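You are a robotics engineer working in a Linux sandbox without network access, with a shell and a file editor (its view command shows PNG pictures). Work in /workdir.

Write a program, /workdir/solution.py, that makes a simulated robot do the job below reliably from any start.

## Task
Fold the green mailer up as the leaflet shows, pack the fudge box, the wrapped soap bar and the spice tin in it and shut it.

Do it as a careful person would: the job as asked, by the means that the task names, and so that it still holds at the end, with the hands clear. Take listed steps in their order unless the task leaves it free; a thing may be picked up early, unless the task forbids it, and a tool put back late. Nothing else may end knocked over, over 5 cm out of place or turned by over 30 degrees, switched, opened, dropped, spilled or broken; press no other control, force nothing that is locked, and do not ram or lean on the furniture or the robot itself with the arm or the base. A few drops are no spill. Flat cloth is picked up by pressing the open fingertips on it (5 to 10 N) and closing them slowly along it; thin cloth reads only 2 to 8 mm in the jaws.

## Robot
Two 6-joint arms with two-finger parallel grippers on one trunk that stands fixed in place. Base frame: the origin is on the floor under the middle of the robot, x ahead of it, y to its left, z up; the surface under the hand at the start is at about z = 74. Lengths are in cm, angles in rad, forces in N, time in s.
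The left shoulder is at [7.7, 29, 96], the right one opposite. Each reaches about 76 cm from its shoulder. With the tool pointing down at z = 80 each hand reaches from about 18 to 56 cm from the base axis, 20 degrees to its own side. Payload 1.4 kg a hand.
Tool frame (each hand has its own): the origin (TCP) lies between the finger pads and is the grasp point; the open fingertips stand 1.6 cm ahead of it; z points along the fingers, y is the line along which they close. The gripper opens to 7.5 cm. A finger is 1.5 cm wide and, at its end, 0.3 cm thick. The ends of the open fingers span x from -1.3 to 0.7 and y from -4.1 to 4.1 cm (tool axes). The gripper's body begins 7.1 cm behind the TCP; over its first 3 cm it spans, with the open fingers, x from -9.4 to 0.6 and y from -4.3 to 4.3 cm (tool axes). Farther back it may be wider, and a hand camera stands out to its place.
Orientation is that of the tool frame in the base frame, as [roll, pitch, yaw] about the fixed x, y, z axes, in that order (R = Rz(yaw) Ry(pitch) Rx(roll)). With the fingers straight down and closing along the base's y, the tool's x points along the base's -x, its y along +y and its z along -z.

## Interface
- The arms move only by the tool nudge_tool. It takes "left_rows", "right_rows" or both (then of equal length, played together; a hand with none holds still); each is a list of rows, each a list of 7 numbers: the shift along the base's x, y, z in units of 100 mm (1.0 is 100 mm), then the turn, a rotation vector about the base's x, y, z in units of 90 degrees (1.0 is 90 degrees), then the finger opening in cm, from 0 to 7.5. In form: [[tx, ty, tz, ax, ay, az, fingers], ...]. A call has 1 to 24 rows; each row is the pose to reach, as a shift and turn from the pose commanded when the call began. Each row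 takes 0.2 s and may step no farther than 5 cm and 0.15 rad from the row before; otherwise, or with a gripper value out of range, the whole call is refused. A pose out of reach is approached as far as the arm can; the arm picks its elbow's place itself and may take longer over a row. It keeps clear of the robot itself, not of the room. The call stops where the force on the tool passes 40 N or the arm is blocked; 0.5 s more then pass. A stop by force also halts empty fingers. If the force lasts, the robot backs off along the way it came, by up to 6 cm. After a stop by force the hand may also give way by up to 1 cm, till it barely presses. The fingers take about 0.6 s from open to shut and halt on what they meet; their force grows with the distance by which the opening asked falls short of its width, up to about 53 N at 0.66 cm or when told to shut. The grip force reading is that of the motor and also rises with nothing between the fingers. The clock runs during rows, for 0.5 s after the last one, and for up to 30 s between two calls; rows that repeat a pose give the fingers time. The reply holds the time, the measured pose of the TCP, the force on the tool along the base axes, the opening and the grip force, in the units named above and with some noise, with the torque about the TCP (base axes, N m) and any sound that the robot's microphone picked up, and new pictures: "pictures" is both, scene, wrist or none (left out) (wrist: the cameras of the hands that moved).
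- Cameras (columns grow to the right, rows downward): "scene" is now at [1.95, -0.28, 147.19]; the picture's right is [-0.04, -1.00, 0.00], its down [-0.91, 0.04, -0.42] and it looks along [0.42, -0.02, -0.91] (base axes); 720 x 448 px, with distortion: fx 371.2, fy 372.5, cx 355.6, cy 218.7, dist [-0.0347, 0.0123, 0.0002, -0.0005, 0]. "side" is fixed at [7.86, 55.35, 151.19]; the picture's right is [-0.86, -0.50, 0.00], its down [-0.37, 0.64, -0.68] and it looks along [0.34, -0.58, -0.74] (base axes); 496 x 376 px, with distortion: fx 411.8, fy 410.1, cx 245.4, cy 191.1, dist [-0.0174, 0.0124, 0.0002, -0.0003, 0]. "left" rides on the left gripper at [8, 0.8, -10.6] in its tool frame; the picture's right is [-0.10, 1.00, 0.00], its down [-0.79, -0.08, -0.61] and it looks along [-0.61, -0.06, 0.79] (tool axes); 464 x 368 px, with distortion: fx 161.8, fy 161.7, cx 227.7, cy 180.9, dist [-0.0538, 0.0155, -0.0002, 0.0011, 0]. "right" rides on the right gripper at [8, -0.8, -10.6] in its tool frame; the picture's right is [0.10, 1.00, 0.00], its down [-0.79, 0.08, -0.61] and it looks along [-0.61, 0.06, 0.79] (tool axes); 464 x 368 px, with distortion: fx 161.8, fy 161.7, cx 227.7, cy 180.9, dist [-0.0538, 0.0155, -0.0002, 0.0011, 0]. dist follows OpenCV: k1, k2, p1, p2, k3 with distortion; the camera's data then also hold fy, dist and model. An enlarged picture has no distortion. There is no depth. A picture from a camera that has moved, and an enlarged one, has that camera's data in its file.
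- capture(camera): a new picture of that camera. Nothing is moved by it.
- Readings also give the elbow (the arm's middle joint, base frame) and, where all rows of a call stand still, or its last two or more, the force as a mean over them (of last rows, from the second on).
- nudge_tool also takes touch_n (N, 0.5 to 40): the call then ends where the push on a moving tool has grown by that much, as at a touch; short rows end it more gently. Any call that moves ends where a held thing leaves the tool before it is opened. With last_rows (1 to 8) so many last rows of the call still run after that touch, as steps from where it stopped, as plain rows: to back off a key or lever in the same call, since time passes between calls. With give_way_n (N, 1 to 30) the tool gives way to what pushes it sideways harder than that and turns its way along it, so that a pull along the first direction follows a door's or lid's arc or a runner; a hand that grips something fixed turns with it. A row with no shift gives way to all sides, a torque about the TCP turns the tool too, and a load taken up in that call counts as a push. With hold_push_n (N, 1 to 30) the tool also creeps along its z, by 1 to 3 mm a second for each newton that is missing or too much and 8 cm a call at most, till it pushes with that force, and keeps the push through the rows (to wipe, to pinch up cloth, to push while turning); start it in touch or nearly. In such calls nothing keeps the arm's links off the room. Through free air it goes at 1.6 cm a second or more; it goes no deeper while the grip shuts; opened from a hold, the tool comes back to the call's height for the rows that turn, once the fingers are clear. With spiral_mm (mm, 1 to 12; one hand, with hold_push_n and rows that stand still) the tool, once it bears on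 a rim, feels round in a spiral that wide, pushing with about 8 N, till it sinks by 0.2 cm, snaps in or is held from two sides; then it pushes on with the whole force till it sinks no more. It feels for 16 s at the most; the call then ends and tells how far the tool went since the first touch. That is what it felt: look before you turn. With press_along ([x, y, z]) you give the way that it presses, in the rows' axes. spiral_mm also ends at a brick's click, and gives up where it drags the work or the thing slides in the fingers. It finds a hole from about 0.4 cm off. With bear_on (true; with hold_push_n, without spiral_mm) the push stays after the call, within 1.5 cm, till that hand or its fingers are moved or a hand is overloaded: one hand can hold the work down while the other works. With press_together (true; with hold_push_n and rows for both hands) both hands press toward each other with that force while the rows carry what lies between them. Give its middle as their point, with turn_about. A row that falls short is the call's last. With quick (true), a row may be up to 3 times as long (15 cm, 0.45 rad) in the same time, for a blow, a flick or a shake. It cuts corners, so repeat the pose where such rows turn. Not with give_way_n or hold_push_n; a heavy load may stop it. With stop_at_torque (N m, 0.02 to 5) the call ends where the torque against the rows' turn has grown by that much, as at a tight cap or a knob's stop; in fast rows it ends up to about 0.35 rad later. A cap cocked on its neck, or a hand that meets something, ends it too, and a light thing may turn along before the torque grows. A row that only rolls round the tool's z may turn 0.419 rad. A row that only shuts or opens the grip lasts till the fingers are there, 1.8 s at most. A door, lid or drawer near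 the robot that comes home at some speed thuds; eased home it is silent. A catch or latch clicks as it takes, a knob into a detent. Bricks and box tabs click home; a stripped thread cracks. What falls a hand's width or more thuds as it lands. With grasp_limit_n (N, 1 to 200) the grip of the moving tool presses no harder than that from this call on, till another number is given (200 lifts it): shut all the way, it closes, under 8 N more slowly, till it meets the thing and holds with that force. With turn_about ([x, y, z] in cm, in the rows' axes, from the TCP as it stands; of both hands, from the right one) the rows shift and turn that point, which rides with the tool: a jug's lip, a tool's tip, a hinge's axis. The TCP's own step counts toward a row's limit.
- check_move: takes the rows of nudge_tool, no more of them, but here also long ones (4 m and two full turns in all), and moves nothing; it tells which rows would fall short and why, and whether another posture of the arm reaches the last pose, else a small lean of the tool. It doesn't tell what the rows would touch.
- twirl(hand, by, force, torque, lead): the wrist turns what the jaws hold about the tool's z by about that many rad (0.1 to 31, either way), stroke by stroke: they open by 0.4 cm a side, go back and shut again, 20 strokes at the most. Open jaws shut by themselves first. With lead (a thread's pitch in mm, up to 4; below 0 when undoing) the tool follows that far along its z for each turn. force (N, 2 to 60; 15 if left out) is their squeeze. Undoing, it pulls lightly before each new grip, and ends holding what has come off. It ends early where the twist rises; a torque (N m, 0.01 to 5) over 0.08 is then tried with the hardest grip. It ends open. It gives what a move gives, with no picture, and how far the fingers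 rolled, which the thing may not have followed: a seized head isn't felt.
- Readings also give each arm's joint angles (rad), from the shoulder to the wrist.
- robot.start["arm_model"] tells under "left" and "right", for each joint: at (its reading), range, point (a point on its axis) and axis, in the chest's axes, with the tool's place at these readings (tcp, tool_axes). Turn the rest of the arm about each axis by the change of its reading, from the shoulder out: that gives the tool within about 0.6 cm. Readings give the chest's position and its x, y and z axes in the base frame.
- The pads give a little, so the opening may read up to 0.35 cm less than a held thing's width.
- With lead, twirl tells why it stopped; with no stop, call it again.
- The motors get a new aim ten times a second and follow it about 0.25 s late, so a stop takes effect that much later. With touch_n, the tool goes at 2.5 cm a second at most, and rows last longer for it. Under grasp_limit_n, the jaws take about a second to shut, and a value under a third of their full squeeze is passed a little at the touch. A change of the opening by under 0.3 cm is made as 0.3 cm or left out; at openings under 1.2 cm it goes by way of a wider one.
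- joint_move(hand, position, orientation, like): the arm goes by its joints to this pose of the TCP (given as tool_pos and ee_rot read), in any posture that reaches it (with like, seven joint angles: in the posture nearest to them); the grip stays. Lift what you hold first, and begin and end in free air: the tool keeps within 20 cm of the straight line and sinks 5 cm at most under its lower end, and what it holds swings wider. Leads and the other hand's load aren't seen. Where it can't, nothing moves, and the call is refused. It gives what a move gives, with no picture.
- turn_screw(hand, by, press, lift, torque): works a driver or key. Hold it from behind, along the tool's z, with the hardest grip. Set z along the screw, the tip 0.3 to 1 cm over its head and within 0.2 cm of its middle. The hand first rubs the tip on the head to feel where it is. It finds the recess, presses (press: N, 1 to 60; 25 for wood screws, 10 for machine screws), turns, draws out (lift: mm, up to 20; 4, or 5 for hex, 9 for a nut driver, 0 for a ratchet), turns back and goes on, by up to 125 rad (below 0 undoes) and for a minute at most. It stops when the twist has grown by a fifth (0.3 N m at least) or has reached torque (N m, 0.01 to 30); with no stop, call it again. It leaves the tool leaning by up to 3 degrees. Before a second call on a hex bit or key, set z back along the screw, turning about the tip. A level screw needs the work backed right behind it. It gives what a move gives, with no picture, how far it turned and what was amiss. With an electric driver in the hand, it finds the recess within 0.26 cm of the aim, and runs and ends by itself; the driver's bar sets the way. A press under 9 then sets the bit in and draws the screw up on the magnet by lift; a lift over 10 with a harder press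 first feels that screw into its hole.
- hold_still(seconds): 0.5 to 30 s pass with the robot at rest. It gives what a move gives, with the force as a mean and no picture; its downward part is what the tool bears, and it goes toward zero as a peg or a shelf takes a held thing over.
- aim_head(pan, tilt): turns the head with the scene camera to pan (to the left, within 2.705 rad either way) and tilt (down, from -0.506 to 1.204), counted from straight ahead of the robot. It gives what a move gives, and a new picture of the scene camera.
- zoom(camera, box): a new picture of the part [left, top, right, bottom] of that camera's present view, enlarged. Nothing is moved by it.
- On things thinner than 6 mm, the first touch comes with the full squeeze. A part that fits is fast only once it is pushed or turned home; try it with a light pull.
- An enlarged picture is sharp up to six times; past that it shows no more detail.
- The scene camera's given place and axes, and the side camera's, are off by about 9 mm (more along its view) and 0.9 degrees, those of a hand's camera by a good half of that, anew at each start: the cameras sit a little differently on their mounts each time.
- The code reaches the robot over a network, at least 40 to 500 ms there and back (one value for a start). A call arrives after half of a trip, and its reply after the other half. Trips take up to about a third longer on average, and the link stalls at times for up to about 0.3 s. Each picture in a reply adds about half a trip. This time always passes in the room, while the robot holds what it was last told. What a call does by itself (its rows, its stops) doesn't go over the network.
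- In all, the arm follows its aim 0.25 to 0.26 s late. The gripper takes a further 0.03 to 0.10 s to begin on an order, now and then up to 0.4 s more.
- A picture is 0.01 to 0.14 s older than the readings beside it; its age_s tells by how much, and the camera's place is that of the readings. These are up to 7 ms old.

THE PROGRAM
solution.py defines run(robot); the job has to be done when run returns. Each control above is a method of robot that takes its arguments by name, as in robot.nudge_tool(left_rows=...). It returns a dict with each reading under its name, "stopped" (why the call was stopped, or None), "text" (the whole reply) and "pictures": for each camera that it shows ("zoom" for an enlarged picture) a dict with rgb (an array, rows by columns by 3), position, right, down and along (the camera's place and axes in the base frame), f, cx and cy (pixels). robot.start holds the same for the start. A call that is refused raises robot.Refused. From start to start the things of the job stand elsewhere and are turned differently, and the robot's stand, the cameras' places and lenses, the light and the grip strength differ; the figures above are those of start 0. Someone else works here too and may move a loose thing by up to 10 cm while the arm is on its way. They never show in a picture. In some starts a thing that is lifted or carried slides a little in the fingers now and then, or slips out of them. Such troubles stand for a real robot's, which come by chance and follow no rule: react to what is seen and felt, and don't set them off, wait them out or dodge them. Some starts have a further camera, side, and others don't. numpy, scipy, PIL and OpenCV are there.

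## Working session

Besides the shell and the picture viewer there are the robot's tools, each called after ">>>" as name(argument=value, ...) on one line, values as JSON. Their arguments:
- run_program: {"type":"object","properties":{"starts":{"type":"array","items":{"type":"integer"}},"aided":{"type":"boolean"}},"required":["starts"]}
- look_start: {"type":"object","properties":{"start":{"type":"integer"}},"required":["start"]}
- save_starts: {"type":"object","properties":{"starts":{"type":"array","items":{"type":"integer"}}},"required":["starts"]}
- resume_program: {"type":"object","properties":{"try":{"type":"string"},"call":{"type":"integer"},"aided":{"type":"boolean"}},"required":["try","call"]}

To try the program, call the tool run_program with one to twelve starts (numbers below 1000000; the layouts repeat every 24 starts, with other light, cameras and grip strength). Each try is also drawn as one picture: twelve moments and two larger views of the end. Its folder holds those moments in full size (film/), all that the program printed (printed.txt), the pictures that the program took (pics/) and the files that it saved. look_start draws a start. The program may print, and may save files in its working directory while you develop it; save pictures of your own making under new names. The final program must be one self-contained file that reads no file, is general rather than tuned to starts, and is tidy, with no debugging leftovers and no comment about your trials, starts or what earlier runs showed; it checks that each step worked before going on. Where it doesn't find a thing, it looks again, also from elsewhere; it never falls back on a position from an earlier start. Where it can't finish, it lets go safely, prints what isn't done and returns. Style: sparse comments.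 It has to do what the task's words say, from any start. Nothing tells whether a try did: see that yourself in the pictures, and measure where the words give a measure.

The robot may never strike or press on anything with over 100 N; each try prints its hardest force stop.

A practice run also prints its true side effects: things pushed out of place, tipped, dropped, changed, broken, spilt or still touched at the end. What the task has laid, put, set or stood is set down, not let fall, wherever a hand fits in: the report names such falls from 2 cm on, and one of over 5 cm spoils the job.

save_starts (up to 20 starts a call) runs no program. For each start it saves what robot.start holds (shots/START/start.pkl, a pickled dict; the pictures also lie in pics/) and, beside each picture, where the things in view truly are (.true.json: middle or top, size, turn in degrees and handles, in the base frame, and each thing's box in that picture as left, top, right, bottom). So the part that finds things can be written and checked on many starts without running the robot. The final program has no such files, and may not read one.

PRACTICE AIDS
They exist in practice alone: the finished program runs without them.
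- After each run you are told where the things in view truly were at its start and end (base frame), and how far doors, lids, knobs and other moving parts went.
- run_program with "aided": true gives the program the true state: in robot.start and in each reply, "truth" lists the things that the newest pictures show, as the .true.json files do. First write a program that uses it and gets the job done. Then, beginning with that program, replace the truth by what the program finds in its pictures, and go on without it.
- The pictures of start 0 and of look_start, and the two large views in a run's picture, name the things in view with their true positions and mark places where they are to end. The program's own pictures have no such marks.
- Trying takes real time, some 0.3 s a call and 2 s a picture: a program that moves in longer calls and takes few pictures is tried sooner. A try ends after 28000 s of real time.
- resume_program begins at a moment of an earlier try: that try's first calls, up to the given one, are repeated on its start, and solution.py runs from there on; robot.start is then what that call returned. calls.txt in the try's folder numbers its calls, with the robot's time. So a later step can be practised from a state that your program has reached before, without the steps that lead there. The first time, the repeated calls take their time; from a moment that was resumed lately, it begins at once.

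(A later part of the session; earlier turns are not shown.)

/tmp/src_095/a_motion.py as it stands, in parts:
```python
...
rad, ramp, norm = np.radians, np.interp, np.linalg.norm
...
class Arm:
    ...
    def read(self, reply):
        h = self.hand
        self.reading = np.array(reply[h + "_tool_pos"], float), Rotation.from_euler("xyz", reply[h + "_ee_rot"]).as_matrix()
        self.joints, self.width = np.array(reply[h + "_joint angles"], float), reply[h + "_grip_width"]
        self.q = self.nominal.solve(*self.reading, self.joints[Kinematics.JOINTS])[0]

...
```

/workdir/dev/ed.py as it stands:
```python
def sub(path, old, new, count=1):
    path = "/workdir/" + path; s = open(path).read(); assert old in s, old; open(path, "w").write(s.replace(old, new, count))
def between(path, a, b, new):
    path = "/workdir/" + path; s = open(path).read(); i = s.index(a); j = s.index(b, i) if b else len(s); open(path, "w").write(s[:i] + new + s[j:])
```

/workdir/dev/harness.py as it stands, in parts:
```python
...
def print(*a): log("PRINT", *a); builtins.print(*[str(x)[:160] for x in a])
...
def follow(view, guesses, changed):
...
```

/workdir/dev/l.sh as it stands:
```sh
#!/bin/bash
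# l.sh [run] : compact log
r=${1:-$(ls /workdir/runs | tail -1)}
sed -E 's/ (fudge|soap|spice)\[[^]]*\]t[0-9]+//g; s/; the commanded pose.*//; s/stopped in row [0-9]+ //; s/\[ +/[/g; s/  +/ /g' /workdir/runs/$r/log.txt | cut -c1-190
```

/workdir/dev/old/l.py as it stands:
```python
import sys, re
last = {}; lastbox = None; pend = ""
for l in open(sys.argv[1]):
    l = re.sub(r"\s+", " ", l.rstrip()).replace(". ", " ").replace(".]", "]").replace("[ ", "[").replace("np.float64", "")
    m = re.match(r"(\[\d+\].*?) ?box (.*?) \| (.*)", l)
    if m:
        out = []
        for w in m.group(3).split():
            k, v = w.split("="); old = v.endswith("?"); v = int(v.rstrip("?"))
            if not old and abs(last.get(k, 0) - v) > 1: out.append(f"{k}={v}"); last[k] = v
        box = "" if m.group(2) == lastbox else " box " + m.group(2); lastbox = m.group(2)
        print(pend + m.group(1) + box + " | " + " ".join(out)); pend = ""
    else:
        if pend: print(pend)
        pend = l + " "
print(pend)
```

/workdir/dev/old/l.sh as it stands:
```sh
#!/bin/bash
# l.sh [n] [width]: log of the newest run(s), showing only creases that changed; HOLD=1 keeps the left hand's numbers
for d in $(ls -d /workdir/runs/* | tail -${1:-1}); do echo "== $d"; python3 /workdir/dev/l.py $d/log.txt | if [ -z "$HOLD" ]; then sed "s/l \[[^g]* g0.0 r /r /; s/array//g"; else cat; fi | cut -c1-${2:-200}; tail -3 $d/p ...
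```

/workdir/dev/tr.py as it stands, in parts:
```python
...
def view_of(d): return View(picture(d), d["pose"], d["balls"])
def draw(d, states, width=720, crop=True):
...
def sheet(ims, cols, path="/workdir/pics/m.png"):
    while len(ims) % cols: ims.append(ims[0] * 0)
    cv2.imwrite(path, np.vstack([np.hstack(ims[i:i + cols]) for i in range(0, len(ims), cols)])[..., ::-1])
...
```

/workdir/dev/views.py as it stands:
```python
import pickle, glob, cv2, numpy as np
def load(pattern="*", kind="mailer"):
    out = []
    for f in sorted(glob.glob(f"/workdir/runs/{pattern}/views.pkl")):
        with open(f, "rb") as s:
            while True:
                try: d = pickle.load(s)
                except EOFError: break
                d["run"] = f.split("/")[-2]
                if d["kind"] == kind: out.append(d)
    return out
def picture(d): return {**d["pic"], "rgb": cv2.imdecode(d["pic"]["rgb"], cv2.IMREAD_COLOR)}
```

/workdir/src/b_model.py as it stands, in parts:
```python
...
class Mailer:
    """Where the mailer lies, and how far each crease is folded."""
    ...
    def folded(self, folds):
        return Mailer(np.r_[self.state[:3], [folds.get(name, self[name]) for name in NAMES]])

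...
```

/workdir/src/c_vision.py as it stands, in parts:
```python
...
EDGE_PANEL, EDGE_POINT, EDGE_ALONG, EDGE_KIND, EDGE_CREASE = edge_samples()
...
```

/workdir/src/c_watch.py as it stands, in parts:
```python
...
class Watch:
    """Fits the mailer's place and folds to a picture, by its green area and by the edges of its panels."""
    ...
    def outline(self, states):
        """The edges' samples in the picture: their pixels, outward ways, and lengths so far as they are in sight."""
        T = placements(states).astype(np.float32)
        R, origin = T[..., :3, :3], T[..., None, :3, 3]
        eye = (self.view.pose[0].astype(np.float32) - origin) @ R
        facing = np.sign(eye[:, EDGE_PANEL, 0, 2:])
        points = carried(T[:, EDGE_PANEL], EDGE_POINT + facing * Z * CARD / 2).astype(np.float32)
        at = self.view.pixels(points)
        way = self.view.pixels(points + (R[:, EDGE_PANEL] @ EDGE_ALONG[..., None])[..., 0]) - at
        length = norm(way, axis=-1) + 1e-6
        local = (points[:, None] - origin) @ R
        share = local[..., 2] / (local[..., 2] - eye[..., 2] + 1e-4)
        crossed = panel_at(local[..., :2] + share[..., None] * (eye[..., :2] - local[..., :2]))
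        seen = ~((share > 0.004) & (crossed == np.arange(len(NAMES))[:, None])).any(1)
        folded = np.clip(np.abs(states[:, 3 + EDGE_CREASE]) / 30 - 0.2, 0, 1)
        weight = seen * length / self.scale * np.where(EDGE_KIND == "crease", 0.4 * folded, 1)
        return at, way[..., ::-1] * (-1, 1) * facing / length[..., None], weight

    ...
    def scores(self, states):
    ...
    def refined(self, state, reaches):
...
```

>>> resume_program(try="095_start29", call=525, aided=true)

```text
start 29: the program ran to its end; ended at 1336 s after 46 calls; force stops 0; side effects: none; picture: runs/102_start29/film.png
truly, at the start (base frame, cm): green mailer middle [46.4, -3.9, 74.1], turned -71.0 degrees; fudge box middle [41.4, -41.9, 75.0], turned -70.0 degrees; green mailer inside top [46.7, -3.7, 74.3], turned -71.0 degrees; wrapped soap bar middle [53.0, -41.6, 75.0], turned -89.0 degrees; spice tin middle [50.2, 20.1, 75.0], turned -77.0 degrees; green mailer left front ear middle [34.4, 4.7, 74.1], turned to -0.0 degrees (shut 90.0, open 0.0); green mailer left wall top middle [41.1, 11.5, 74.1], turned to 0.0 degrees (shut 90.0, open 0.0); green mailer left outer wall middle [42.2, 8.3, 74.1], turned to -0.0 degrees (shut 90.0, open 0.0); green mailer left inner wall middle [40.0, 14.7, 74.1], turned to 0.0 degrees (shut 90.0, open 0.0); green mailer right front ear middle [42.2, -18.0, 74.1], turned to -0.0 degrees (shut 90.0, open 0.0); green mailer front wall middle [38.2, -6.7, 74.1], turned to 0.0 degrees (shut 90.0, open 0.0); green mailer left back ear middle [50.6, 10.3, 74.1], turned to 0.0 degrees (shut 90.0, open 0.0); green mailer right inner wall middle [52.7, -22.4, 74.1], turned to 0.0 degrees (shut 90.0, open 0.0); green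 mailer right wall top middle [51.7, -19.3, 74.1], turned to 0.0 degrees (shut 90.0, open 0.0); green mailer right outer wall middle [50.6, -16.1, 74.1], turned to -0.0 degrees (shut 90.0, open 0.0); green mailer back wall middle [54.6, -1.0, 74.1], turned to -0.0 degrees (shut 90.0, open 0.0)
truly, at the end (base frame, cm): green mailer middle [40.2, -2.7, 74.1], turned -89.0 degrees; fudge box middle [40.3, -8.1, 75.3], turned 1.0 degrees; green mailer inside top [40.6, -2.7, 74.3], turned -89.0 degrees; wrapped soap bar middle [40.1, 2.3, 75.3], turned 1.0 degrees; spice tin middle [40.2, -2.5, 75.3], turned -45.0 degrees; green mailer right wall top middle [40.3, -12.3, 80.3], turned to 79.1 degrees (shut 90.0, open 0.0); green mailer right front ear middle [37.1, -12.3, 77.1], turned to 89.5 degrees (shut 90.0, open 0.0); green mailer right outer wall middle [40.3, -12.6, 77.2], turned to 89.6 degrees (shut 90.0, open 0.0); green mailer right inner wall middle [40.3, -11.9, 77.4], turned to 100.1 degrees (shut 90.0, open 0.0); green mailer right lid wing middle [40.4, -11.5, 77.8], turned to 89.0 degrees (shut 90.0, open 0.0); green mailer left wall top middle [40.1, 6.8, 80.3], turned to 89.1 degrees (shut 90.0, open 0.0); green mailer left outer wall middle [40.1, 7.1, 77.2], turned to 89.5 degrees (shut 90.0, open 0.0); green mailer left inner wall middle [40.1, 6.4, 77.3], turned to 90.3 degrees (shut 90.0, open 0.0); green mailer left lid wing middle [40.2, 6.0, 77.8], turned to 89.0 degrees (shut 90.0, open 0.0); green mailer front wall middle [34.5, -2.8, 77.2], turned to 89.2 degrees (shut 90.0, open 0.0); green mailer tuck flap middle [34.8, -2.8, 77.1], turned to 88.3 degrees (shut 90.0, open 0.0)
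truly, parts that move: green mailer left front ear turns from 90 (shut) to 0 (open) degrees: -0 at the start, -0 to 89.5 on the way, 89.5 at the end; green mailer left wall top turns from 90 (shut) to 0 (open) degrees: 0 at the start, 0 to 89.7 on the way, 89.1 at the end; green mailer left outer wall turns from 90 (shut) to 0 (open) degrees: -0 at the start, -0 to 89.5 on the way, 89.5 at the end; green mailer left inner wall turns from 90 (shut) to 0 (open) degrees: 0 at the start, 0 to 90.3 on the way, 90.3 at the end; green mailer right front ear turns from 90 (shut) to 0 (open) degrees: -0 at the start, -0 to 89.5 on the way, 89.5 at the end; green mailer front wall turns from 90 (shut) to 0 (open) degrees: 0 at the start, 0 to 89.6 on the way, 89.2 at the end; green mailer left back ear turns from 90 (shut) to 0 (open) degrees: 0 at the start, 0 to 0 on the way, 0 at the end; green mailer right inner wall turns from 90 (shut) to 0 (open) degrees: 0 at the start, 0 to 100.1 on the way, 100.1 at the end
FINISHED
steps 20 20 21 t 1336
```

```bash
cd /workdir && dev/l.sh
```

```text
== 20 bend_flap ('right',) call 526 t 1214
 [527] r[3. 5.3 25.2] d[-0. -0.2 -0. ] g7.5 | box(40.0,-1.8,-0) front=89 back=90 LT=90 LI=90 LW=69 RO=90 RT=80 RI=99 RW=69 hinge[5.5 17.2] rear[8.8 26.5] front[1.8 23.9]
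 [528] r[3. 5.4 20.1] d[0. 0.2 0.1] g7.5 | hinge[5.5 17.2] rear[9. 21.1] front[1.8 19.1]
 [529] r[2.8 5.2 20.2] d[0.2 0.3 0. ] g0.2 | box(41.1,-1.9,-0) lid=5 flap=5 hinge[5.5 17.2] rear[5.3 20.2] front[5.1 20.2]
 [530] r[2.8 7.5 17.1] d[0.2 -0. -0.3] g0.2 | base=13 lid=1 flap=95 hinge[10.4 16.8] rear[7.5 17.2] front[7.5 17. ]
 [531] r[2.8 5.4 14. ] d[0.2 0. -0. ] g6.0 | base=8 lid=-2 flap=116 hinge[9.7 16.9] rear[7.2 16.4] front[3.5 11.6]
 [532] r[3. -1.7 20.2] d[-0. -0.1 0. ] g7.0 | base=0 lid=2 flap=60 hinge[6.5 17.2] rear[0.8 22.7] front[-4.1 17.7]
 [533] | LO=90 hinge[6.5 17.2] rear[-12.5 22.3] front[-12.5 22.3]
LOOK[534] (41.2,-2.0,-1) s0.80 left right front=88 back=88 flap=36 LW=71 RW=69 ERR flap:36/60
== 20 bend_flap ('right',) call 534 t 1238
 [535] r[2.9 1.3 22.3] d[0.1 0.3 0.6] g7.5 | hinge[5.4 17.2] rear[3.6 25.2] front[-1. 19.3]
 [536] r[3. 4.6 19.5] d[-0. -0.1 0. ] g7.5 | hinge[5.4 17.2] rear[7.2 22.2] front[1.9 16.8]
 [537] r[2.7 3.9 20. ] d[0.3 -0.2 -0.3] g0.2 | flap=38 hinge[5.8 17.2] rear[4. 20.] front[3.9 19.9]
 [538] r[2.7 7.5 16.7] d[0.3 -0.1 0.1] g0.2 | base=15 lid=-4 flap=102 hinge[11. 16.3] rear[7.6 16.8] front[7.5 16.6]
 [539] r[2.9 5.2 13.1] d[0.1 0.2 0.4] g6.0 | base=12 flap=132 hinge[9.7 16.7] rear[7.1 15.5] front[3.3 10.8]
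 [540] r[3.2 -1.5 20.1] d[-0.2 -0.2 0.2] g7.0 | base=0 lid=1 flap=68 hinge[5.5 17.2] rear[0.9 22.6] front[-4. 17.6]
 [541] | hinge[5.5 17.2] rear[-14. 22.4] front[-14. 22.4]
LOOK[542] (41.2,-2.0,0) s0.76 left right front=88 back=88 flap=68 LW=70 RW=69
== 21 close_lid ('right',) call 542 t 1262
 [543] l[18. 4.9 14.7] d[-0. -0.2 0. ] g4.5 r[18.1 5.1 14.7] d[-0.1 -0.4 0. ] g4.6 | hinge[5.5 17.2] rear[2.8 14.7] front[7.4 14.8]
 [544] l[13.9 4.3 12.9] d[0.1 0.5 0.2] g4.5 r[13.8 4.1 12.5] d[0.2 0.6 0.5] g4.6 | hinge[5.5 17.2] rear[1.8 12.5] front[6.4 12.5]
 [545] l[14. 5. 13.] d[0. -0.2 0. ] g4.5 r[14. 5.3 13. ] d[-0. -0.6 0. ] g4.6 | hinge[5.5 17.2] rear[3. 12.9] front[7.6 13.1]
 [546] l[14. 4.7 13. ] d[0. 0. 0.] g4.5 r[14. 4.6 13.1] d[0. 0.1 -0.1] g4.6 | hinge[5.5 17.2] rear[2.3 13.1] front[6.9 13.2]
 [547] l[6.9 4.7 12.4] d[-0.8 -0.3 0.6] g2.1 r[6.7 4.9 13. ] d[-0.6 -0.3 0.1] g2.1 | box(41.3,-2.4,1) LW=132 RW=146 hinge[5.7 17.2] rear[3.9 12.9] front[6. 13.]
 [548] l[6.6 -0.3 9. ] d[-0.5 0.1 0.7] g2.1 r[6.6 -0.3 9.2] d[-0.5 0. 0.6] g2.1 | box(40.7,-2.5,1) lid=51 RW=149 hinge[-3.7 12.9] rear[-0.9 8.3] front[0.4 10. ]
 [549] r[18. -0.8 10.7] d[0. -0.1 0.3] g3.6 | lid=48 RW=88 hinge[-3.2 13.4] rear[-1.9 9.3] front[0.4 12.1]
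LOOK[550] (40.8,-2.6,2) s0.79 left right front=88 back=88 lid=53 flap=64 LW=90 RW=88 ERR LW:90/134
 [552] r[4.1 -3.7 16.1] d[-0. 0.4 0.2] g7.5 | hinge[-2.9 13.3] rear[0. 16.7] front[-7.4 15.5]
 [553] r[3.7 -3. 12.1] d[-0.7 0.3 0.4] g7.5 | hinge[-2.9 13.3] rear[0.7 12.7] front[-6.7 11.5]
 [554] r[3.2 -1.6 9.7] d[-0.2 0.6 -0.1] g5.6 | lid=52 flap=107 hinge[-3.3 12.8] rear[1.1 9.9] front[-4.4 9.6]
 [555] l[17.9 -0.6 10.8] d[0.1 -0.2 0.2] g3.6 | LW=88 hinge[-3.3 12.7] rear[1.2 9.9] front[-4.4 9.6]
 [556] r[3.2 -1.2 9.4] d[-0.2 0.3 -0.1] g5.2 | flap=119 hinge[-3.4 12.6] rear[1.3 9.7] front[-3.8 9. ]
 >>[557] (right hand): the held thing left the tool
 [558] r[3.2 -1.6 8.2] d[-0.2 0. 0.2] g4.8 | lid=63 flap=124 hinge[-4.4 11. ] rear[0.7 8.9] front[-3.8 7.5]
 >>[559] (right hand): the held thing left the tool
 [560] r[3.2 -2.1 7.3] d[-0.2 0. 0.1] g4.6 | lid=71 hinge[-5. 9.6] rear[-0. 8.3] front[-4.1 6.2]
 [561] r[3.3 -2.5 7. ] d[-0.3 -0.4 0.2] g5.0 | lid=76 flap=111 hinge[-5.3 8.6] rear[-0.1 7.6] front[-5. 6.4]
 [562] r[3.2 -4.2 6.5] d[-0.2 -0.3 0.6] g7.5 | box(40.2,-2.6,0) lid=85 flap=94 hinge[-6. 6.9] rear[-0.5 6.7] front[-8. 6.2]
 [563] r[3.2 -4.2 6.1] d[-0.2 -0.9 0.1] g7.5 | lid=91 flap=88 hinge[-6. 5.8] rear[-0.5 6.1] front[-8. 6.2]
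 [564] r[3.2 -4.2 20.2] d[-0.2 -0.4 0.2] g7.5 | hinge[-6. 5.8] rear[-0.5 20.2] front[-8. 20.1]
LOOK[568] (40.2,-2.7,0) s0.77 left right front=88 back=88 lid=95 flap=83 LW=70 RW=67 ERR LW:70/89 RW:67/89
 [569] r[16.1 0. 18.7] d[-0.1 -0. 0.3] g0.0 | hinge[-5.4 5.8] rear[0. 18.7] front[0. 18.7]
SIDE lid 92/91 flap 70/88
 [571] | hinge[-5.4 5.8] rear[-13.5 22.5] front[-13.5 22.5]
PRINT FINISHED
PRINT steps 20 20 21 t 1336
```

```bash
cd /workdir && cat dev/tr.py dev/te.py; sed -n 1,256p src/c_vision.py | head -120
```

```text
import sys, glob, time; sys.path.insert(0,'/workdir/dev')
from views import *
exec("".join(open(f).read() for f in sorted(glob.glob('/workdir/src/*.py'))))
np.set_printoptions(precision=1, suppress=True, linewidth=200)
def short(n): return "".join(w[0] for w in n.split()).upper() if " " in n else n
def view_of(d): return View(picture(d), d["pose"], d["balls"])
def draw(d, states, width=720, crop=True):
    v = view_of(d); w = Watch(v, Mailer(d["expected"]), d["changed"]); k = 2
    im = (255 * (picture(d)["rgb"] / 255.) ** 0.6).astype(np.uint8); im[v.hidden > 0] //= 2
    im = cv2.resize(im, None, fx=k, fy=k, interpolation=cv2.INTER_CUBIC); box = []
    for st, col in zip(states, ((255, 0, 0), (0, 80, 255))):
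        at, out, wt = w.outline(st[None])
        for a, o, x, kind in zip(at[0], out[0], wt[0], EDGE_KIND):
            if x > 0.02:
                c = (a + 0.5) * k - 0.5; cv2.circle(im, tuple(int(round(t * 8)) for t in c), 14, col if kind != "crease" else (col[0], 255, col[2]), -1, cv2.LINE_AA, 3); box.append(c)
    lo, hi = np.maximum(np.min(box, 0) - 50, 0).astype(int), (np.max(box, 0) + 50).astype(int)
    if crop: im = im[lo[1]:hi[1], lo[0]:hi[0]]
    f = min(width / im.shape[1], width * 0.75 / im.shape[0]); im = cv2.resize(im, None, fx=f, fy=f, interpolation=cv2.INTER_AREA)
    im = np.pad(im, ((0, int(width * 0.75) + 2 - im.shape[0]), (0, width + 2 - im.shape[1]), (0, 0)))
    cv2.putText(im, f"{d['run']} {d['n']}", (5, 18), 0, 0.6, (255, 255, 0), 2)
    return im
def sheet(ims, cols, path="/workdir/pics/m.png"):
    while len(ims) % cols: ims.append(ims[0] * 0)
    cv2.imwrite(path, np.vstack([np.hstack(ims[i:i + cols]) for i in range(0, len(ims), cols)])[..., ::-1])
def errors(d, m):
    t = Mailer(d["true"]); e = m.state - t.state; bad = []
    if norm(e[:2]) > 0.35 or abs(e[2]) > 1.5: bad.append(f"pose{e[:3]}")
    for n in d["fresh"]:
        if n[-3:] not in ("top", "ner") and abs(m[n] - t[n]) > (5 if n in ("front", "back", "base") else 8): bad.append(f"{short(n)}:{m[n]:.0f}/{t[n]:.0f}")
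    for h in HANDS:
        if h + " inner" in d["fresh"] and abs(m.roll(h) - t.roll(h)) > 9: bad.append(f"{h[0]}roll:{m.roll(h):.0f}/{t.roll(h):.0f}")
    return e, bad
exec(open('/workdir/dev/tr.py').read())
from multiprocessing import Pool
cv2.setNumThreads(1)
V = [d for d in load(sys.argv[1] if len(sys.argv) > 1 else "*") if d["true"] is not None and d["run"][:3] not in ("082", "083", "084", "085", "087", "092")]
for a, b in zip(V, V[1:]):
    if a["run"] == b["run"] and "guesses" not in b: b["guesses"] = [b["expected"]] + [np.r_[b["expected"][:3], [a["true"][3 + i] if n in b["changed"] else b["expected"][3 + i] for i, n in enumerate(NAMES)]]]
V = V[::int(sys.argv[2]) if len(sys.argv) > 2 else 1]
def one(i):
    d = V[i]; t0 = time.process_time(); v = view_of(d); m, sup = follow(v, [Mailer(g) for g in d.get("guesses", [d["expected"]])], d["changed"]); dt = time.process_time() - t0
    w = Watch(v, Mailer(d["expected"]), d["changed"])
    return m.state, dt, w.scores(np.array([m.state, w.refined(d["true"].copy(), (4, 3, 3))])), sup
with Pool(2) as p: R = p.map(one, range(len(V)))
pickle.dump([(d["run"], d["n"], r[0]) for d, r in zip(V, R)], open("/tmp/te.pkl", "wb"))
E = []; n = 0; S = []
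for i, (d, (st, dt, sc, sup)) in enumerate(zip(V, R)):
    e, bad = errors(d, Mailer(st)); E.append(e[:3])
    if bad or sup < 0.62: n += 1; print(d["run"][:3] + d["run"][9:], d["n"], d["step"][:10], *bad, f"d{sc[0] - sc[1]:.0f} s{sup:.2f}")
    if not bad: S.append(sup)
print(n, "of", len(V), "median err", np.median(np.abs(E), 0) * 10, "time", np.mean([r[1] for r in R]), "support", np.percentile(S, [0, 2, 10, 50]) * 100)
# ---------------------------------------------------------------- pictures

def edge_samples(step=0.7):
    """Points along the panels' outlines: the panel, the place, the direction, the kind of edge, and its crease."""
    rings = list(enumerate(OUTLINES))
    rings += [(0, vec(u, v) + vec((-0.22, 1), (0.22, 1), (0.22, -1), (-0.22, -1))) for u in (-9.17, 9.17) for v in (-2.95, 2.95)]
    found = []
    for panel, ring in rings:
        for a, b in zip(ring, np.roll(ring, -1, 0)):
            along, count = unit(b - a), max(1, round(norm(b - a) / step))
            for point in a + (b - a) * (np.arange(count)[:, None] + 0.5) / count:
                beyond = panel_at(point + vec(along[1], -along[0]) * vec(0.15, 0.5, 0.9)[:, None])
                kind = "cut" if beyond[0] in (-1, panel) else "crease"
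                found.append((panel, [*point, 0], [*along, 0], "rim" if (beyond < 0).all() else kind, max(panel, beyond[0])))
    return map(np.array, zip(*found))


EDGE_PANEL, EDGE_POINT, EDGE_ALONG, EDGE_KIND, EDGE_CREASE = edge_samples()


def nudged(pose, change):
    return pose[0] + pose[1] @ change[:3], pose[1] @ turned(change[3:])


class View:
    def __init__(self, picture, pose, balls=((), ())):
        self.pose, self.dist = pose, picture.get("dist")
        self.focus, self.centre = vec(picture["f"], picture.get("fy", picture["f"])), vec(picture["cx"], picture["cy"])
        self.image = cv2.GaussianBlur(picture["rgb"].astype(np.float32), (0, 0), 0.8)
        self.size = np.array(self.image.shape[1::-1])
        self.hidden = np.zeros(self.image.shape[:2], np.uint8)
        for centre, radius in zip(*balls):
            self.hide(centre, radius)

    def hide(self, centre, radius):
        toward = centre - self.pose[0]
        if toward @ self.pose[1][:, 2] > radius:
            ring = frame(toward, self.pose[1][:, 0])[:, :2] @ np.array(cos_sin(np.arange(0, 360, 30)))
            cv2.fillPoly(self.hidden, [self.pixels(centre + ring.T * radius).astype(np.int32)], 1)

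    def pixels(self, points, pose=None):
        p, R = pose or self.pose
        seen = (points - p) @ R
        x, y = (seen[..., i] / np.maximum(seen[..., 2], 0.5) for i in (0, 1))
        if self.dist is not None:
            k1, k2, p1, p2 = self.dist[:4]
            r = np.minimum(x * x + y * y, 4)
            gain = 1 + k1 * r + k2 * r * r
            x, y = x * gain + 2 * p1 * x * y + p2 * (r + 2 * x * x), y * gain + 2 * p2 * x * y + p1 * (r + 2 * y * y)
        return np.stack([x, y], -1) * self.focus + self.centre

    def sample(self, image, pixels):
        return cv2.remap(image, pixels.astype(np.float32), None, cv2.INTER_LINEAR, borderMode=cv2.BORDER_REPLICATE)

    def cells(self, pixels):
        return tuple(np.moveaxis(np.clip(pixels + 0.5, 0, self.size - 1).astype(int), -1, 0)[::-1])

    def shows(self, pixels):
        return ((pixels > 3) & (pixels < self.size - 4)).all(-1) & (self.hidden[self.cells(pixels)] == 0)

    def from_above(self, grid, height):
        """The logarithms of the colours at a grid of places at that height, and where they are in view."""
        pixels = self.pixels(np.dstack([grid, np.full(grid.shape[:2], TABLE + height)]))
        return np.log(self.sample(self.image, pixels) + 4), self.shows(pixels)

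    def rim(self, points, along, pose, reach):
        """Where green gives way to another colour near these points of an outline."""
        at = self.pixels(points, pose)
        way = self.pixels(points + 0.05 * along, pose) - at
        way /= norm(way, axis=1, keepdims=True) + 1e-9
        out, steps = way[:, ::-1] * (-1, 1), np.arange(-reach - 2, reach + 2.1, 0.5)
        line = at[:, None] + out[:, None] * steps[:, None]
        colour = sum(self.sample(self.image, line + way[:, None] * k) for k in (-1, 0, 1)) / 3 + 3
        excess, green = colour[..., 1] - colour[..., 0], np.log(colour[..., 1] / colour[..., 0])
        fall = excess[:, 2:-4] - excess[:, 4:-2]
        score = fall * (green[:, :-6] > 0.2) * (green[:, 6:] < 0.15) * np.exp(-(steps[3:-3] / reach) ** 2)
        i, k = np.arange(len(at)), np.clip(score.argmax(1), 1, score.shape[1] - 2)
        before, peak, after = (fall[i, k + j] for j in (-1, 0, 1))
        offset = steps[k + 3] + 0.5 * np.clip(0.5 * (before - after) / np.minimum(before - 2 * peak + after, -1e-3), -1, 1)
        found = at + out * offset[:, None]
        return (score[i, k] > 2) & self.shows(found) & ((points - pose[0]) @ pose[1][:, 2] > 3), found, out

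    def resect(self, blank, pose, reaches, doubt):
        """The camera's pose as the flat blank's outline tells it, and the weight that this has."""
        points = blank.point(EDGE_POINT[EDGE_KIND == "rim"] + Z * CARD)
        along, change = EDGE_ALONG[EDGE_KIND == "rim"] @ blank.R.T, np.zeros(6)
        for reach in reaches:
            good, found, out = self.rim(points, along, nudged(pose, change), reach)

            def misses(c):
                return np.r_[((self.pixels(points[good], nudged(pose, c)) - found[good]) * out[good]).sum(1), 0.3 * c / doubt]

            fit = least_squares(misses, change, loss="cauchy", f_scale=max(0.5, reach / 5), x_scale=doubt, max_nfev=12)
            change = fit.x
        if (np.abs(fit.fun) < 0.5).sum() < max(60, 0.7 * good.sum()):
            return None
        spread = np.linalg.inv(fit.jac.T @ fit.jac) * 0.5 ** 2 + np.diag(np.repeat([0.06, 0.002], 3) ** 2)
        return nudged(pose, change), np.linalg.cholesky(np.linalg.inv(spread)).T


CELL = 0.25
GRID = np.moveaxis(np.mgrid[10:90:CELL, -62:62:CELL], 0, -1)


def silhouette(view, mailer):
    """What the mailer covers of the table's grid, as this view sees it."""
    cover, eye = np.zeros(GRID.shape[:2], np.uint8), view.pose[0]
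    for T, outline in zip(placements(mailer.state), OUTLINES):
        corners = carried(T, np.c_[outline, np.zeros(len(outline))]) - eye
        ground = (eye + corners * (TABLE + CARD - eye[2]) / corners[:, 2:])[:, :2]
        cv2.fillPoly(cover, [np.round((ground - GRID[0, 0])[:, ::-1] / CELL * 8).astype(np.int32)], 1, shift=3)
    return cover


def locate(view, mailer, turns):
    """Shifts and turns the mailer to where its silhouette covers the green best."""
    colour, shown = view.from_above(GRID, CARD)
    green = (np.clip((colour[..., 1] - colour[..., 0] - 0.17) * 10, -1, 1) * shown).astype(np.float32)[::2, ::2]
    best = (-np.inf, mailer)
    for turn in turns:
```

```bash
cd /workdir && cat > /tmp/t1.py <<'EOF'
exec(open('/workdir/dev/tr.py').read())
V=[d for d in load("102*")]
d=V[0]; v=view_of(d); m,s=follow(v,[Mailer(g) for g in d["guesses"]],d["changed"])
w=Watch(v,Mailer(d["expected"]),d["changed"])
st=np.array([m.folded({"flap":f}).state for f in range(0,100,4)])
print(np.c_[range(0,100,4), w.scores(st)].T)
t=w.refined(d["true"].copy(),(4,3,3)); print(Mailer(t)["flap"], Mailer(t)["lid"], m["lid"], w.scores(np.array([t,m.state])))
st=np.array([Mailer(t).folded({"flap":f}).state for f in range(0,100,4)])
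print(w.scores(st))
S=load("102*","side")
sheet([draw(d,[m.state],600),draw(d,[d["true"]],600), draw(S[0],[S[0]["true"]],600,False)],3)
EOF
python3 /tmp/t1.py
```

```text
[[  0.    4.    8.   12.   16.   20.   24.   28.   32.   36.   40.   44.   48.   52.   56.   60.   64.   68.   72.   76.   80.   84.   88.   92.   96. ]
 [259.  265.8 272.9 281.6 290.  298.6 307.  315.5 324.8 362.5 322.2 318.8 317.4 317.4 328.9 346.  348.8 331.3 329.3 328.6 329.  328.8 329.  329.3 330.7]]
57.01282705529543 3.2363150667073173 2.971601543200197 [317.3 362.4]
[239.8 246.3 253.5 261.  270.2 278.2 286.1 294.4 303.2 337.4 306.4 305.7 303.9 304.9 316.9 343.4 333.2 318.2 317.4 317.3 316.6 316.3 315.4 315.4 315.5]
```

View /workdir/pics/m.png

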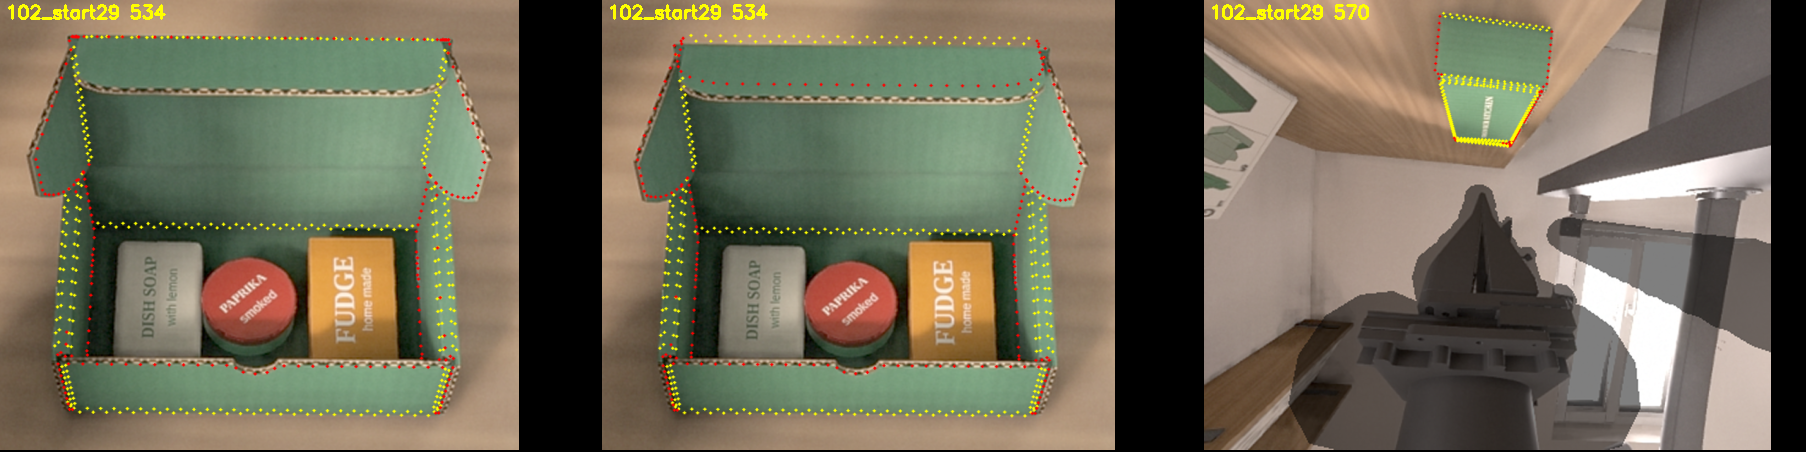

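```bash
cd /workdir && export OMP_NUM_THREADS=1 && time python3 dev/te.py "*" > /tmp/te_a.txt; cat > /tmp/e2.py <<'EOF'
exec(open('/workdir/dev/ed.py').read())
sub('src/c_watch.py', '''        weight = seen * length / self.scale * np.where(EDGE_KIND == "crease", 0.4 * folded, 1)
''', '''        broadside = np.clip(0.4 + 7 * np.abs(eye[..., 0, 2]) / norm(eye[..., 0, :], axis=-1), 0, 1)[:, EDGE_PANEL]
        weight = seen * broadside * length / self.scale * np.where(EDGE_KIND == "crease", 0.4 * folded, 1)
''')
EOF
python3 /tmp/e2.py; python3 dev/te.py "*" > /tmp/te_b.txt; tail -1 /tmp/te_a.txt /tmp/te_b.txt 2>/dev/null; for f in a b; do tail -n1 /tmp/te_$f.txt; done; diff <(sed -E 's/ d-?[0-9]+ s[0-9.]+//' /tmp/te_a.txt) <(sed -E 's/ d-?[0-9]+ s[0-9.]+//' /tmp/te_b.txt) | grep '^[<>]' | cut -c1-120 | head -70
```

```text
Still running in the background as job /tmp/bash_jobs.1000/3120aae10848 (pid 14105).
real	8m23.127s
user	14m53.406s
sys	1m13.752s
```

```bash
cd /workdir && for r in 095_start26 095_start28 095_start29 095_start30; do echo "--- $r"; dev/l.sh $r | grep -E "^==|PRINT|>>" | grep -v "left the tool" | sed -E 's/ call / c/; s/\(|\)//g' | cut -c1-110 | awk '{printf "%s; ", $0} END {print ""}' | cut -c1-1800; done
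```

```text
--- 095_start26
== 1 raise_inner_walls  c50 t 56; == 2 start_creases  c69 t 92; == 3 raise_back  c83 t 126; == 4 fold_front  c99 t 164; == 5 fold_back  c130 t 224; == 6 fold_ears 'right', c158 t 282; == 7 fold_ears 'left', c194 t 357; == 8 lift_side 'left', c221 t 416; == 9 lift_side 'right', c233 t 447; == 11 roll_side 'right', c245 t 480;  >>[284] heard: click, click; == 12 push_wing_back 'left', c293 t 571; == 13 roll_side 'left', c307 t 608;  >>[331] heard: click, click; == 14 pack 'block', 5.4 c339 t 665; == 15 pack 'block', -5.4 c373 t 719; == 16 pack 'tin', 0 c397 t 755; == 18 bend_wing 'left', c417 t 787; == 19 bend_wing 'right', c427 t 812; == 20 bend_flap 'right', c438 t 847; == 20 bend_flap 'right', c446 t 870; == 21 tuck_lid 'right', c454 t 892; PRINT FINISHED; PRINT steps 1 2 3 4 5 6 7 8 9 11 12 13 14 15 16 18 19 20 20 21 t 944; 
--- 095_start28
== 1 raise_inner_walls  c50 t 64; == 2 start_creases  c121 t 186; == 3 raise_back  c135 t 222; == 4 fold_front  c151 t 262; == 5 fold_back  c180 t 326; == 6 fold_ears 'right', c206 t 386; == 7 fold_ears 'left', c244 t 472; == 8 lift_side 'left', c271 t 534; == 9 lift_side 'right', c283 t 568; == 11 roll_side 'right', c295 t 603;  >>[346] heard: click, click; == 12 push_wing_back 'left', c356 t 725; == 13 roll_side 'left', c370 t 766;  >>[393] heard: click, click; == 14 pack 'block', 5.4 c401 t 825; PRINT pack was stopped: the good isn't gripped right; == 14 pack 'block', 5.4 c424 t 866; PRINT pack was stopped: the good isn't gripped right; == 14 pack 'block', 5.4 c438 t 890; == 14 pack 'block', 5.4 c442 t 892; == 14 pack 'block', 5.4 c446 t 896; == 14 pack 'block', 5.4 c450 t 900; PRINT NOT FINISHED not all goods are packed; PRINT steps 1 2 3 4 5 6 7 8 9 11 12 13 14 14 14 14 14 14 t 904; 
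--- 095_start29
== 1 raise_inner_walls  c50 t 78; == 2 start_creases  c86 t 155;  >>[93] right hand: the force on the tool passed its limit at 40 N the readings are from after the stop; PRINT start_creases was stopped: right hand: the force on the tool passed its limit at 40 N the readings are f; == 2 start_creases  c103 t 195; == 3 raise_back  c117 t 237; == 4 fold_front  c133 t 284; == 5 fold_back  c164 t 361; == 6 fold_ears 'right', c192 t 430; == 7 fold_ears 'left', c240 t 546; == 8 lift_side 'left', c287 t 655; == 9 lift_side 'right', c309 t 711; == 11 roll_side 'left', c331 t 770;  >>[369] heard: click, click; == 12 push_wing_back 'right', c379 t 877; == 13 roll_side 'right', c393 t 919;  >>[420] heard: click, click; == 14 pack 'block', 5.4 c427 t 990; == 15 pack 'block', -5.4 c451 t 1037; == 16 pack 'tin', 0 c483 t 1102; == 18 bend_wing 'left', c504 t 1145; == 19 bend_wing 'right', c514 t 1176; == 20 bend_flap 'right', c525 t 1214; == 20 bend_flap 'right', c533 t 1240; == 20 bend_flap 'right', c541 t 1266; == 20 bend_flap 'right', c559 t 1314; PRINT NOT FINISHED the flap isn't bent; PRINT steps 1 2 2 3 4 5 6 7 8 9 11 12 13 14 15 16 18 19 20 20 20 20 t 1338; 
--- 095_start30
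== 1 raise_inner_walls  c50 t 57; == 2 start_creases  c87 t 118; == 3 raise_back  c101 t 152; == 4 fold_front  c117 t 189; == 5 fold_back  c148 t 250; == 6 fold_ears 'right', c174 t 306; == 7 fold_ears 'left', c212 t 384; == 8 lift_side 'left', c239 t 443; == 9 lift_side 'right', c251 t 475; == 11 roll_side 'right', c263 t 508;  >>[301] heard: click, click; == 12 push_wing_back 'left', c311 t 599; == 13 roll_side 'left', c325 t 636;  >>[357] heard: click, click; == 14 pack 'block', 5.4 c366 t 707; == 15 pack 'block', -5.4 c388 t 742; PRINT pack was stopped: the good isn't between the fingers; == 15 pack 'block', -5.4 c399 t 760; == 16 pack 'tin', 0 c422 t 793; == 18 bend_wing 'left', c443 t 826; == 19 bend_wing 'right', c453 t 852; == 20 bend_flap 'right', c464 t 886; == 21 tuck_lid 'right', c472 t 908; PRINT FINISHED; PRINT steps 1 2 3 4 5 6 7 8 9 11 12 13 14 15 15 16 18 19 20 21 t 958; 
```

```bash
cd /workdir && dev/l.sh 095_start29 | sed -n '1,/== 3/p' | cut -c1-170
```

```text
gauge {'left': 12, 'right': 12} frame error [-0. 0. -0.4] head [0.9 -0.7 -1.1 0.2 -0.1 0. ]
 left residuals [0.5 0.6 0.7 2.3 1.6 2.7 1. 0.5 1.3 0.6 0.9 1.6] mm; offsets [0.5 0.1 0.2 0.1 0.1 -5.8]
 right residuals [1. 0.8 0.7 0.3 2.4 1.1 1.3 1.3 0.5 2.8 1.1 1.3] mm; offsets [-0.5 0.7 -0.1 -1.2 0.1 0.7]
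 [44] | box(46.4,-3.9,19)
 block [52.6 -41.5 75. ] turn 91 contrast 0.93 err [-0.1 0.1 0. ] 0
 block [41.2 -42. 75. ] turn 110 contrast 0.58 err [0.1 -0.2 0. ] 0
 tin [50.3 20.1 75. ] turn 0 contrast 0.54 err [-0.1 -0. 0. ] 0
LOOK[50] (46.4,-3.9,19) s0.89
edge 27.75 clutter 12186
== 1 raise_inner_walls () call 50 t 78
 [51] l[10.3 -2.1 9. ] d[0.1 0.5 0.1] g0.0 r[9.1 -5.5 8.8] d[0.3 0.1 0.3] g0.0 | 
 [52] l[8.9 -1.4 2.1] d[-0.1 0.5 0.1] g0.0 r[8.5 -4.2 2.1] d[0.1 0.4 0.2] g0.0 | 
 [53] l[8.3 -0.9 0.3] d[0.1 0.3 -0. ] g0.0 r[8.4 -3.5 0.3] d[-0. 0.1 0. ] g0.0 | 
 [54] l[9.3 -0.9 0.4] d[1.2 -0.6 -0.1] g0.0 r[7.5 -4.1 0.4] d[-1.5 -1.5 -0.1] g0.0 | box(45.9,-3.5,18)
 [55] l[12.2 -2.1 0.3] d[0.3 -0.3 -0. ] g0.0 r[4.2 -7.1 0.4] d[-0.5 -0.6 -0.1] g0.0 | box(43.8,-2.0,14)
 [56] l[13.9 -2.8 0.3] d[-0.2 0.1 -0. ] g0.0 r[1.8 -9.4 0.4] d[0.1 -0.1 -0.1] g0.0 | box(42.3,-1.2,11)
 [57] l[14.2 -2.8 0.2] d[-0.6 0.8 0.1] g0.0 r[1.3 -10. 0.4] d[0.1 -0. -0.1] g0.0 | box(41.9,-1.0,10)
 [58] l[14.2 -2.8 0.2] d[-0.6 0.7 0.1] g0.0 r[1.2 -10.1 0.3] d[0.2 0. -0. ] g0.0 | 
 [59] l[14.2 -2.8 0.2] d[-0.6 0.7 0.1] g0.0 r[1.2 -10. 0.3] d[0.2 0. -0. ] g0.0 | 
 [60] l[15.9 -3.8 9. ] d[0.2 0.1 -0. ] g0.0 r[2.3 -11.6 9. ] d[-0.1 -0.3 0. ] g0.0 | 
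LOOK[62] (41.9,-1.0,10) s0.94
 block [52.6 -41.5 75. ] turn 91 contrast 0.93 err [-0.1 0.1 0. ] 0
 block [41.2 -42. 75. ] turn 110 contrast 0.58 err [0.1 -0.2 0. ] 0
 tin [50.3 20.1 75. ] turn 0 contrast 0.54 err [-0.1 -0. 0. ] 0
 [67] l[10.3 -2.8 9. ] d[-0.1 0.3 0. ] g0.0 r[9.4 -4.4 9.3] d[0.3 -0. -0.3] g0.0 | 
 [68] l[9.1 -1.9 2.1] d[-0.2 0.3 0.1] g0.0 r[8.8 -3.5 2. ] d[-0.1 0.4 0.2] g0.0 | 
 [69] l[8.5 -1.4 0.3] d[-0.1 0.1 0. ] g0.0 r[8.6 -2.8 0.3] d[-0.1 0.1 0. ] g0.0 | 
 [70] l[8.8 -1.3 0.3] d[0.7 -0. -0. ] g0.0 r[8.5 -2.9 0.4] d[-1.2 -1.2 -0.1] g0.0 | 
 [71] l[9.7 -1.1 0.3] d[0.1 0.3 -0. ] g0.0 r[7. -4.2 0.4] d[-0.3 -0.9 -0.1] g0.0 | box(41.4,-0.4,8)
 [72] l[10.1 -1.1 0.3] d[-0.3 0.3 0. ] g0.0 r[6.5 -4.8 0.4] d[0.2 -0.3 -0.1] g0.0 | box(41.2,-0.2,7)
 [73] l[11.7 -2.6 9. ] d[0.1 0.2 -0. ] g0.0 r[7.7 -6.5 9.1] d[0. -0. -0.] g0.0 | 
LOOK[75] (41.1,-0.2,6) s0.95
 block [52.6 -41.5 75. ] turn 91 contrast 0.93 err [-0.1 0.1 0. ] 0
 block [41.2 -42. 75. ] turn 110 contrast 0.58 err [0.1 -0.2 0. ] 0
 tin [50.3 20.1 75. ] turn 0 contrast 0.54 err [-0.1 -0. 0. ] 0
 [80] l[20.4 -0.6 5. ] d[0.1 0. -0.1] g7.5 r[20.6 -0.7 4.7] d[-0.1 0.1 0.3] g7.5 | 
 [81] l[20.4 -0.5 1. ] d[0.2 -0. -0. ] g7.5 r[20.4 -0.5 1. ] d[0.1 -0.1 -0.1] g7.5 | 
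 [82] l[18.2 -0.3 1.2] d[0.7 -0.3 -0.2] g7.5 r[19. -0.4 1.1] d[-0.1 -0.1 -0. ] g7.5 | box(41.2,-0.6,6)
 [83] l[12.4 -0.9 6.3] d[-0.2 0.3 0.1] g7.5 r[13.2 -0.7 6.5] d[-0.1 0.1 -0.1] g7.5 | box(40.7,-0.7,7) LI=38 RI=39
 [84] l[19.7 0.1 8.9] d[-0.2 -0.1 0.3] g7.5 r[19.6 -0.4 8.8] d[-0.1 0.3 0.4] g7.5 | 
LOOK[86] (40.8,-0.7,7) s0.91 LT=20 LI=21 RT=20 RI=21
== 2 start_creases () call 86 t 155
 [87] l[21.8 0. 6.4] d[-0.2 -0. 0. ] g7.5 r[21.9 -0.2 6.3] d[-0.3 0.2 0.1] g7.5 | 
 [88] l[17.6 -0.1 2.2] d[-0.1 0.1 -0.4] g7.5 r[18.3 -0.5 2.3] d[-0.9 0.5 -0.4] g7.5 | 
 [89] l[17.4 0.2 1.8] d[0.1 -0.2 0. ] g0.2 r[17.5 -0. 1.7] d[-0. 0. 0.1] g0.2 | LT=6 LI=52 RT=6 RI=51
 [91] l[18.9 -2. 1.9] d[0.2 -0.8 -0.4] g0.2 r[16.4 -6.5 1.7] d[-0. -0.5 -0.2] g0.2 | box(36.3,-0.1,-0) base=5 front=14 back=3 LT=2 LI=41 RT=2 RI=40
 [92] l[19.1 -2.6 1.9] d[-0.1 -0.2 -0.4] g3.0 r[16.5 -6.9 1.8] d[-0.1 -0.2 -0.3] g3.0 | box(35.7,-0.2,1) base=0 back=-1 LI=38
 >>[93] (right hand): the force on the tool passed its limit at 40 N (the readings are from after the stop)
 [93] l[19. -1.8 2. ] d[-0. 0. 0.] g3.0 r[16.5 -6.7 1.8] d[0. 0. 0.] g3.0 | 
PRINT start_creases was stopped: (right hand): the force on the tool passed its limit at 40 N (the readings are from after the stop)
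 [94] l[19.1 -2.2 2.2] d[-0. 0.4 -0.2] g5.0 | 
 [95] l[25. -1.2 6.7] d[-0.2 1.3 0.5] g5.0 | 
 [96] l[19. -2.8 10.4] d[0. 1. 0.6] g5.0 | 
 [97] r[16.3 -6.9 2.2] d[0.2 0.1 -0.4] g5.0 | 
 [98] r[22.5 -6.5 6.4] d[0. 0.4 0.5] g5.0 | 
 [99] r[16.5 -7.2 10.1] d[0. 0.4 0.7] g5.0 | 
LOOK[103] (35.8,-0.2,1) s0.92 front=14 LT=20 LI=21 RT=20 RI=21
== 2 start_creases () call 103 t 195
 [104] l[21.9 -0.2 6.4] d[-0.2 0.2 0.1] g7.5 r[21.8 -0. 6. ] d[-0.2 0. 0.4] g7.5 | 
 [105] l[17.6 -0.2 2.2] d[-0.1 0.2 -0.4] g7.5 r[17.9 -0.2 2.2] d[-0.4 0.2 -0.4] g7.5 | 
 [106] l[17.3 -0. 1.9] d[0.1 0. -0. ] g0.2 r[17.7 0.1 1.6] d[-0.3 -0.1 0.2] g0.2 | box(35.9,-0.5,1) LI=55 RT=5 RI=52
 [108] l[18. 1.1 1.9] d[0. -0.9 -0.4] g0.2 r[17.7 0.4 1.6] d[-0. -0.6 -0.1] g0.2 | box(36.4,-0.2,-0) base=5 back=3 LI=42 RI=41
 [109] l[18.2 0.4 1.8] d[-0.2 -0.2 -0.3] g3.0 r[17.8 -0. 1.7] d[-0.2 -0.2 -0.2] g3.0 | box(36.0,-0.2,1) base=0 back=-1 LI=38 RT=2
 [110] l[17.9 -1.2 1.4] d[0.1 1.4 0.1] g3.0 r[17.6 -1.5 1.3] d[0.1 1.2 0.2] g3.0 | 
 [111] l[18.2 -0.2 1.5] d[-0.1 0.4 0. ] g0.2 r[17.7 -0.6 1.5] d[-0.1 0.3 0. ] g0.2 | 
 [113] l[18.1 -2.1 1.4] d[-0. 0.6 0.4] g0.2 r[17.8 -2.6 1.3] d[-0.2 0.6 0.5] g0.2 | box(34.2,-0.1,0) back=13 LI=42
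 [114] l[17.8 0.5 1.6] d[0. 0.3 0.2] g2.5 r[17.9 0.6 1.6] d[-0. 0.2 0.2] g2.5 | box(34.6,-0.1,0) base=13 LI=38
 [115] l[23.6 0.4 7.4] d[0. -0.4 -0. ] g4.0 r[23.6 0.5 7.6] d[-0. -0.5 -0.2] g3.9 | 
LOOK[117] (34.6,-0.1,0) s0.87 base=14 front=14 back=13 LT=19 LI=21 RT=20 RI=21
== 3 raise_back () call 117 t 237
```

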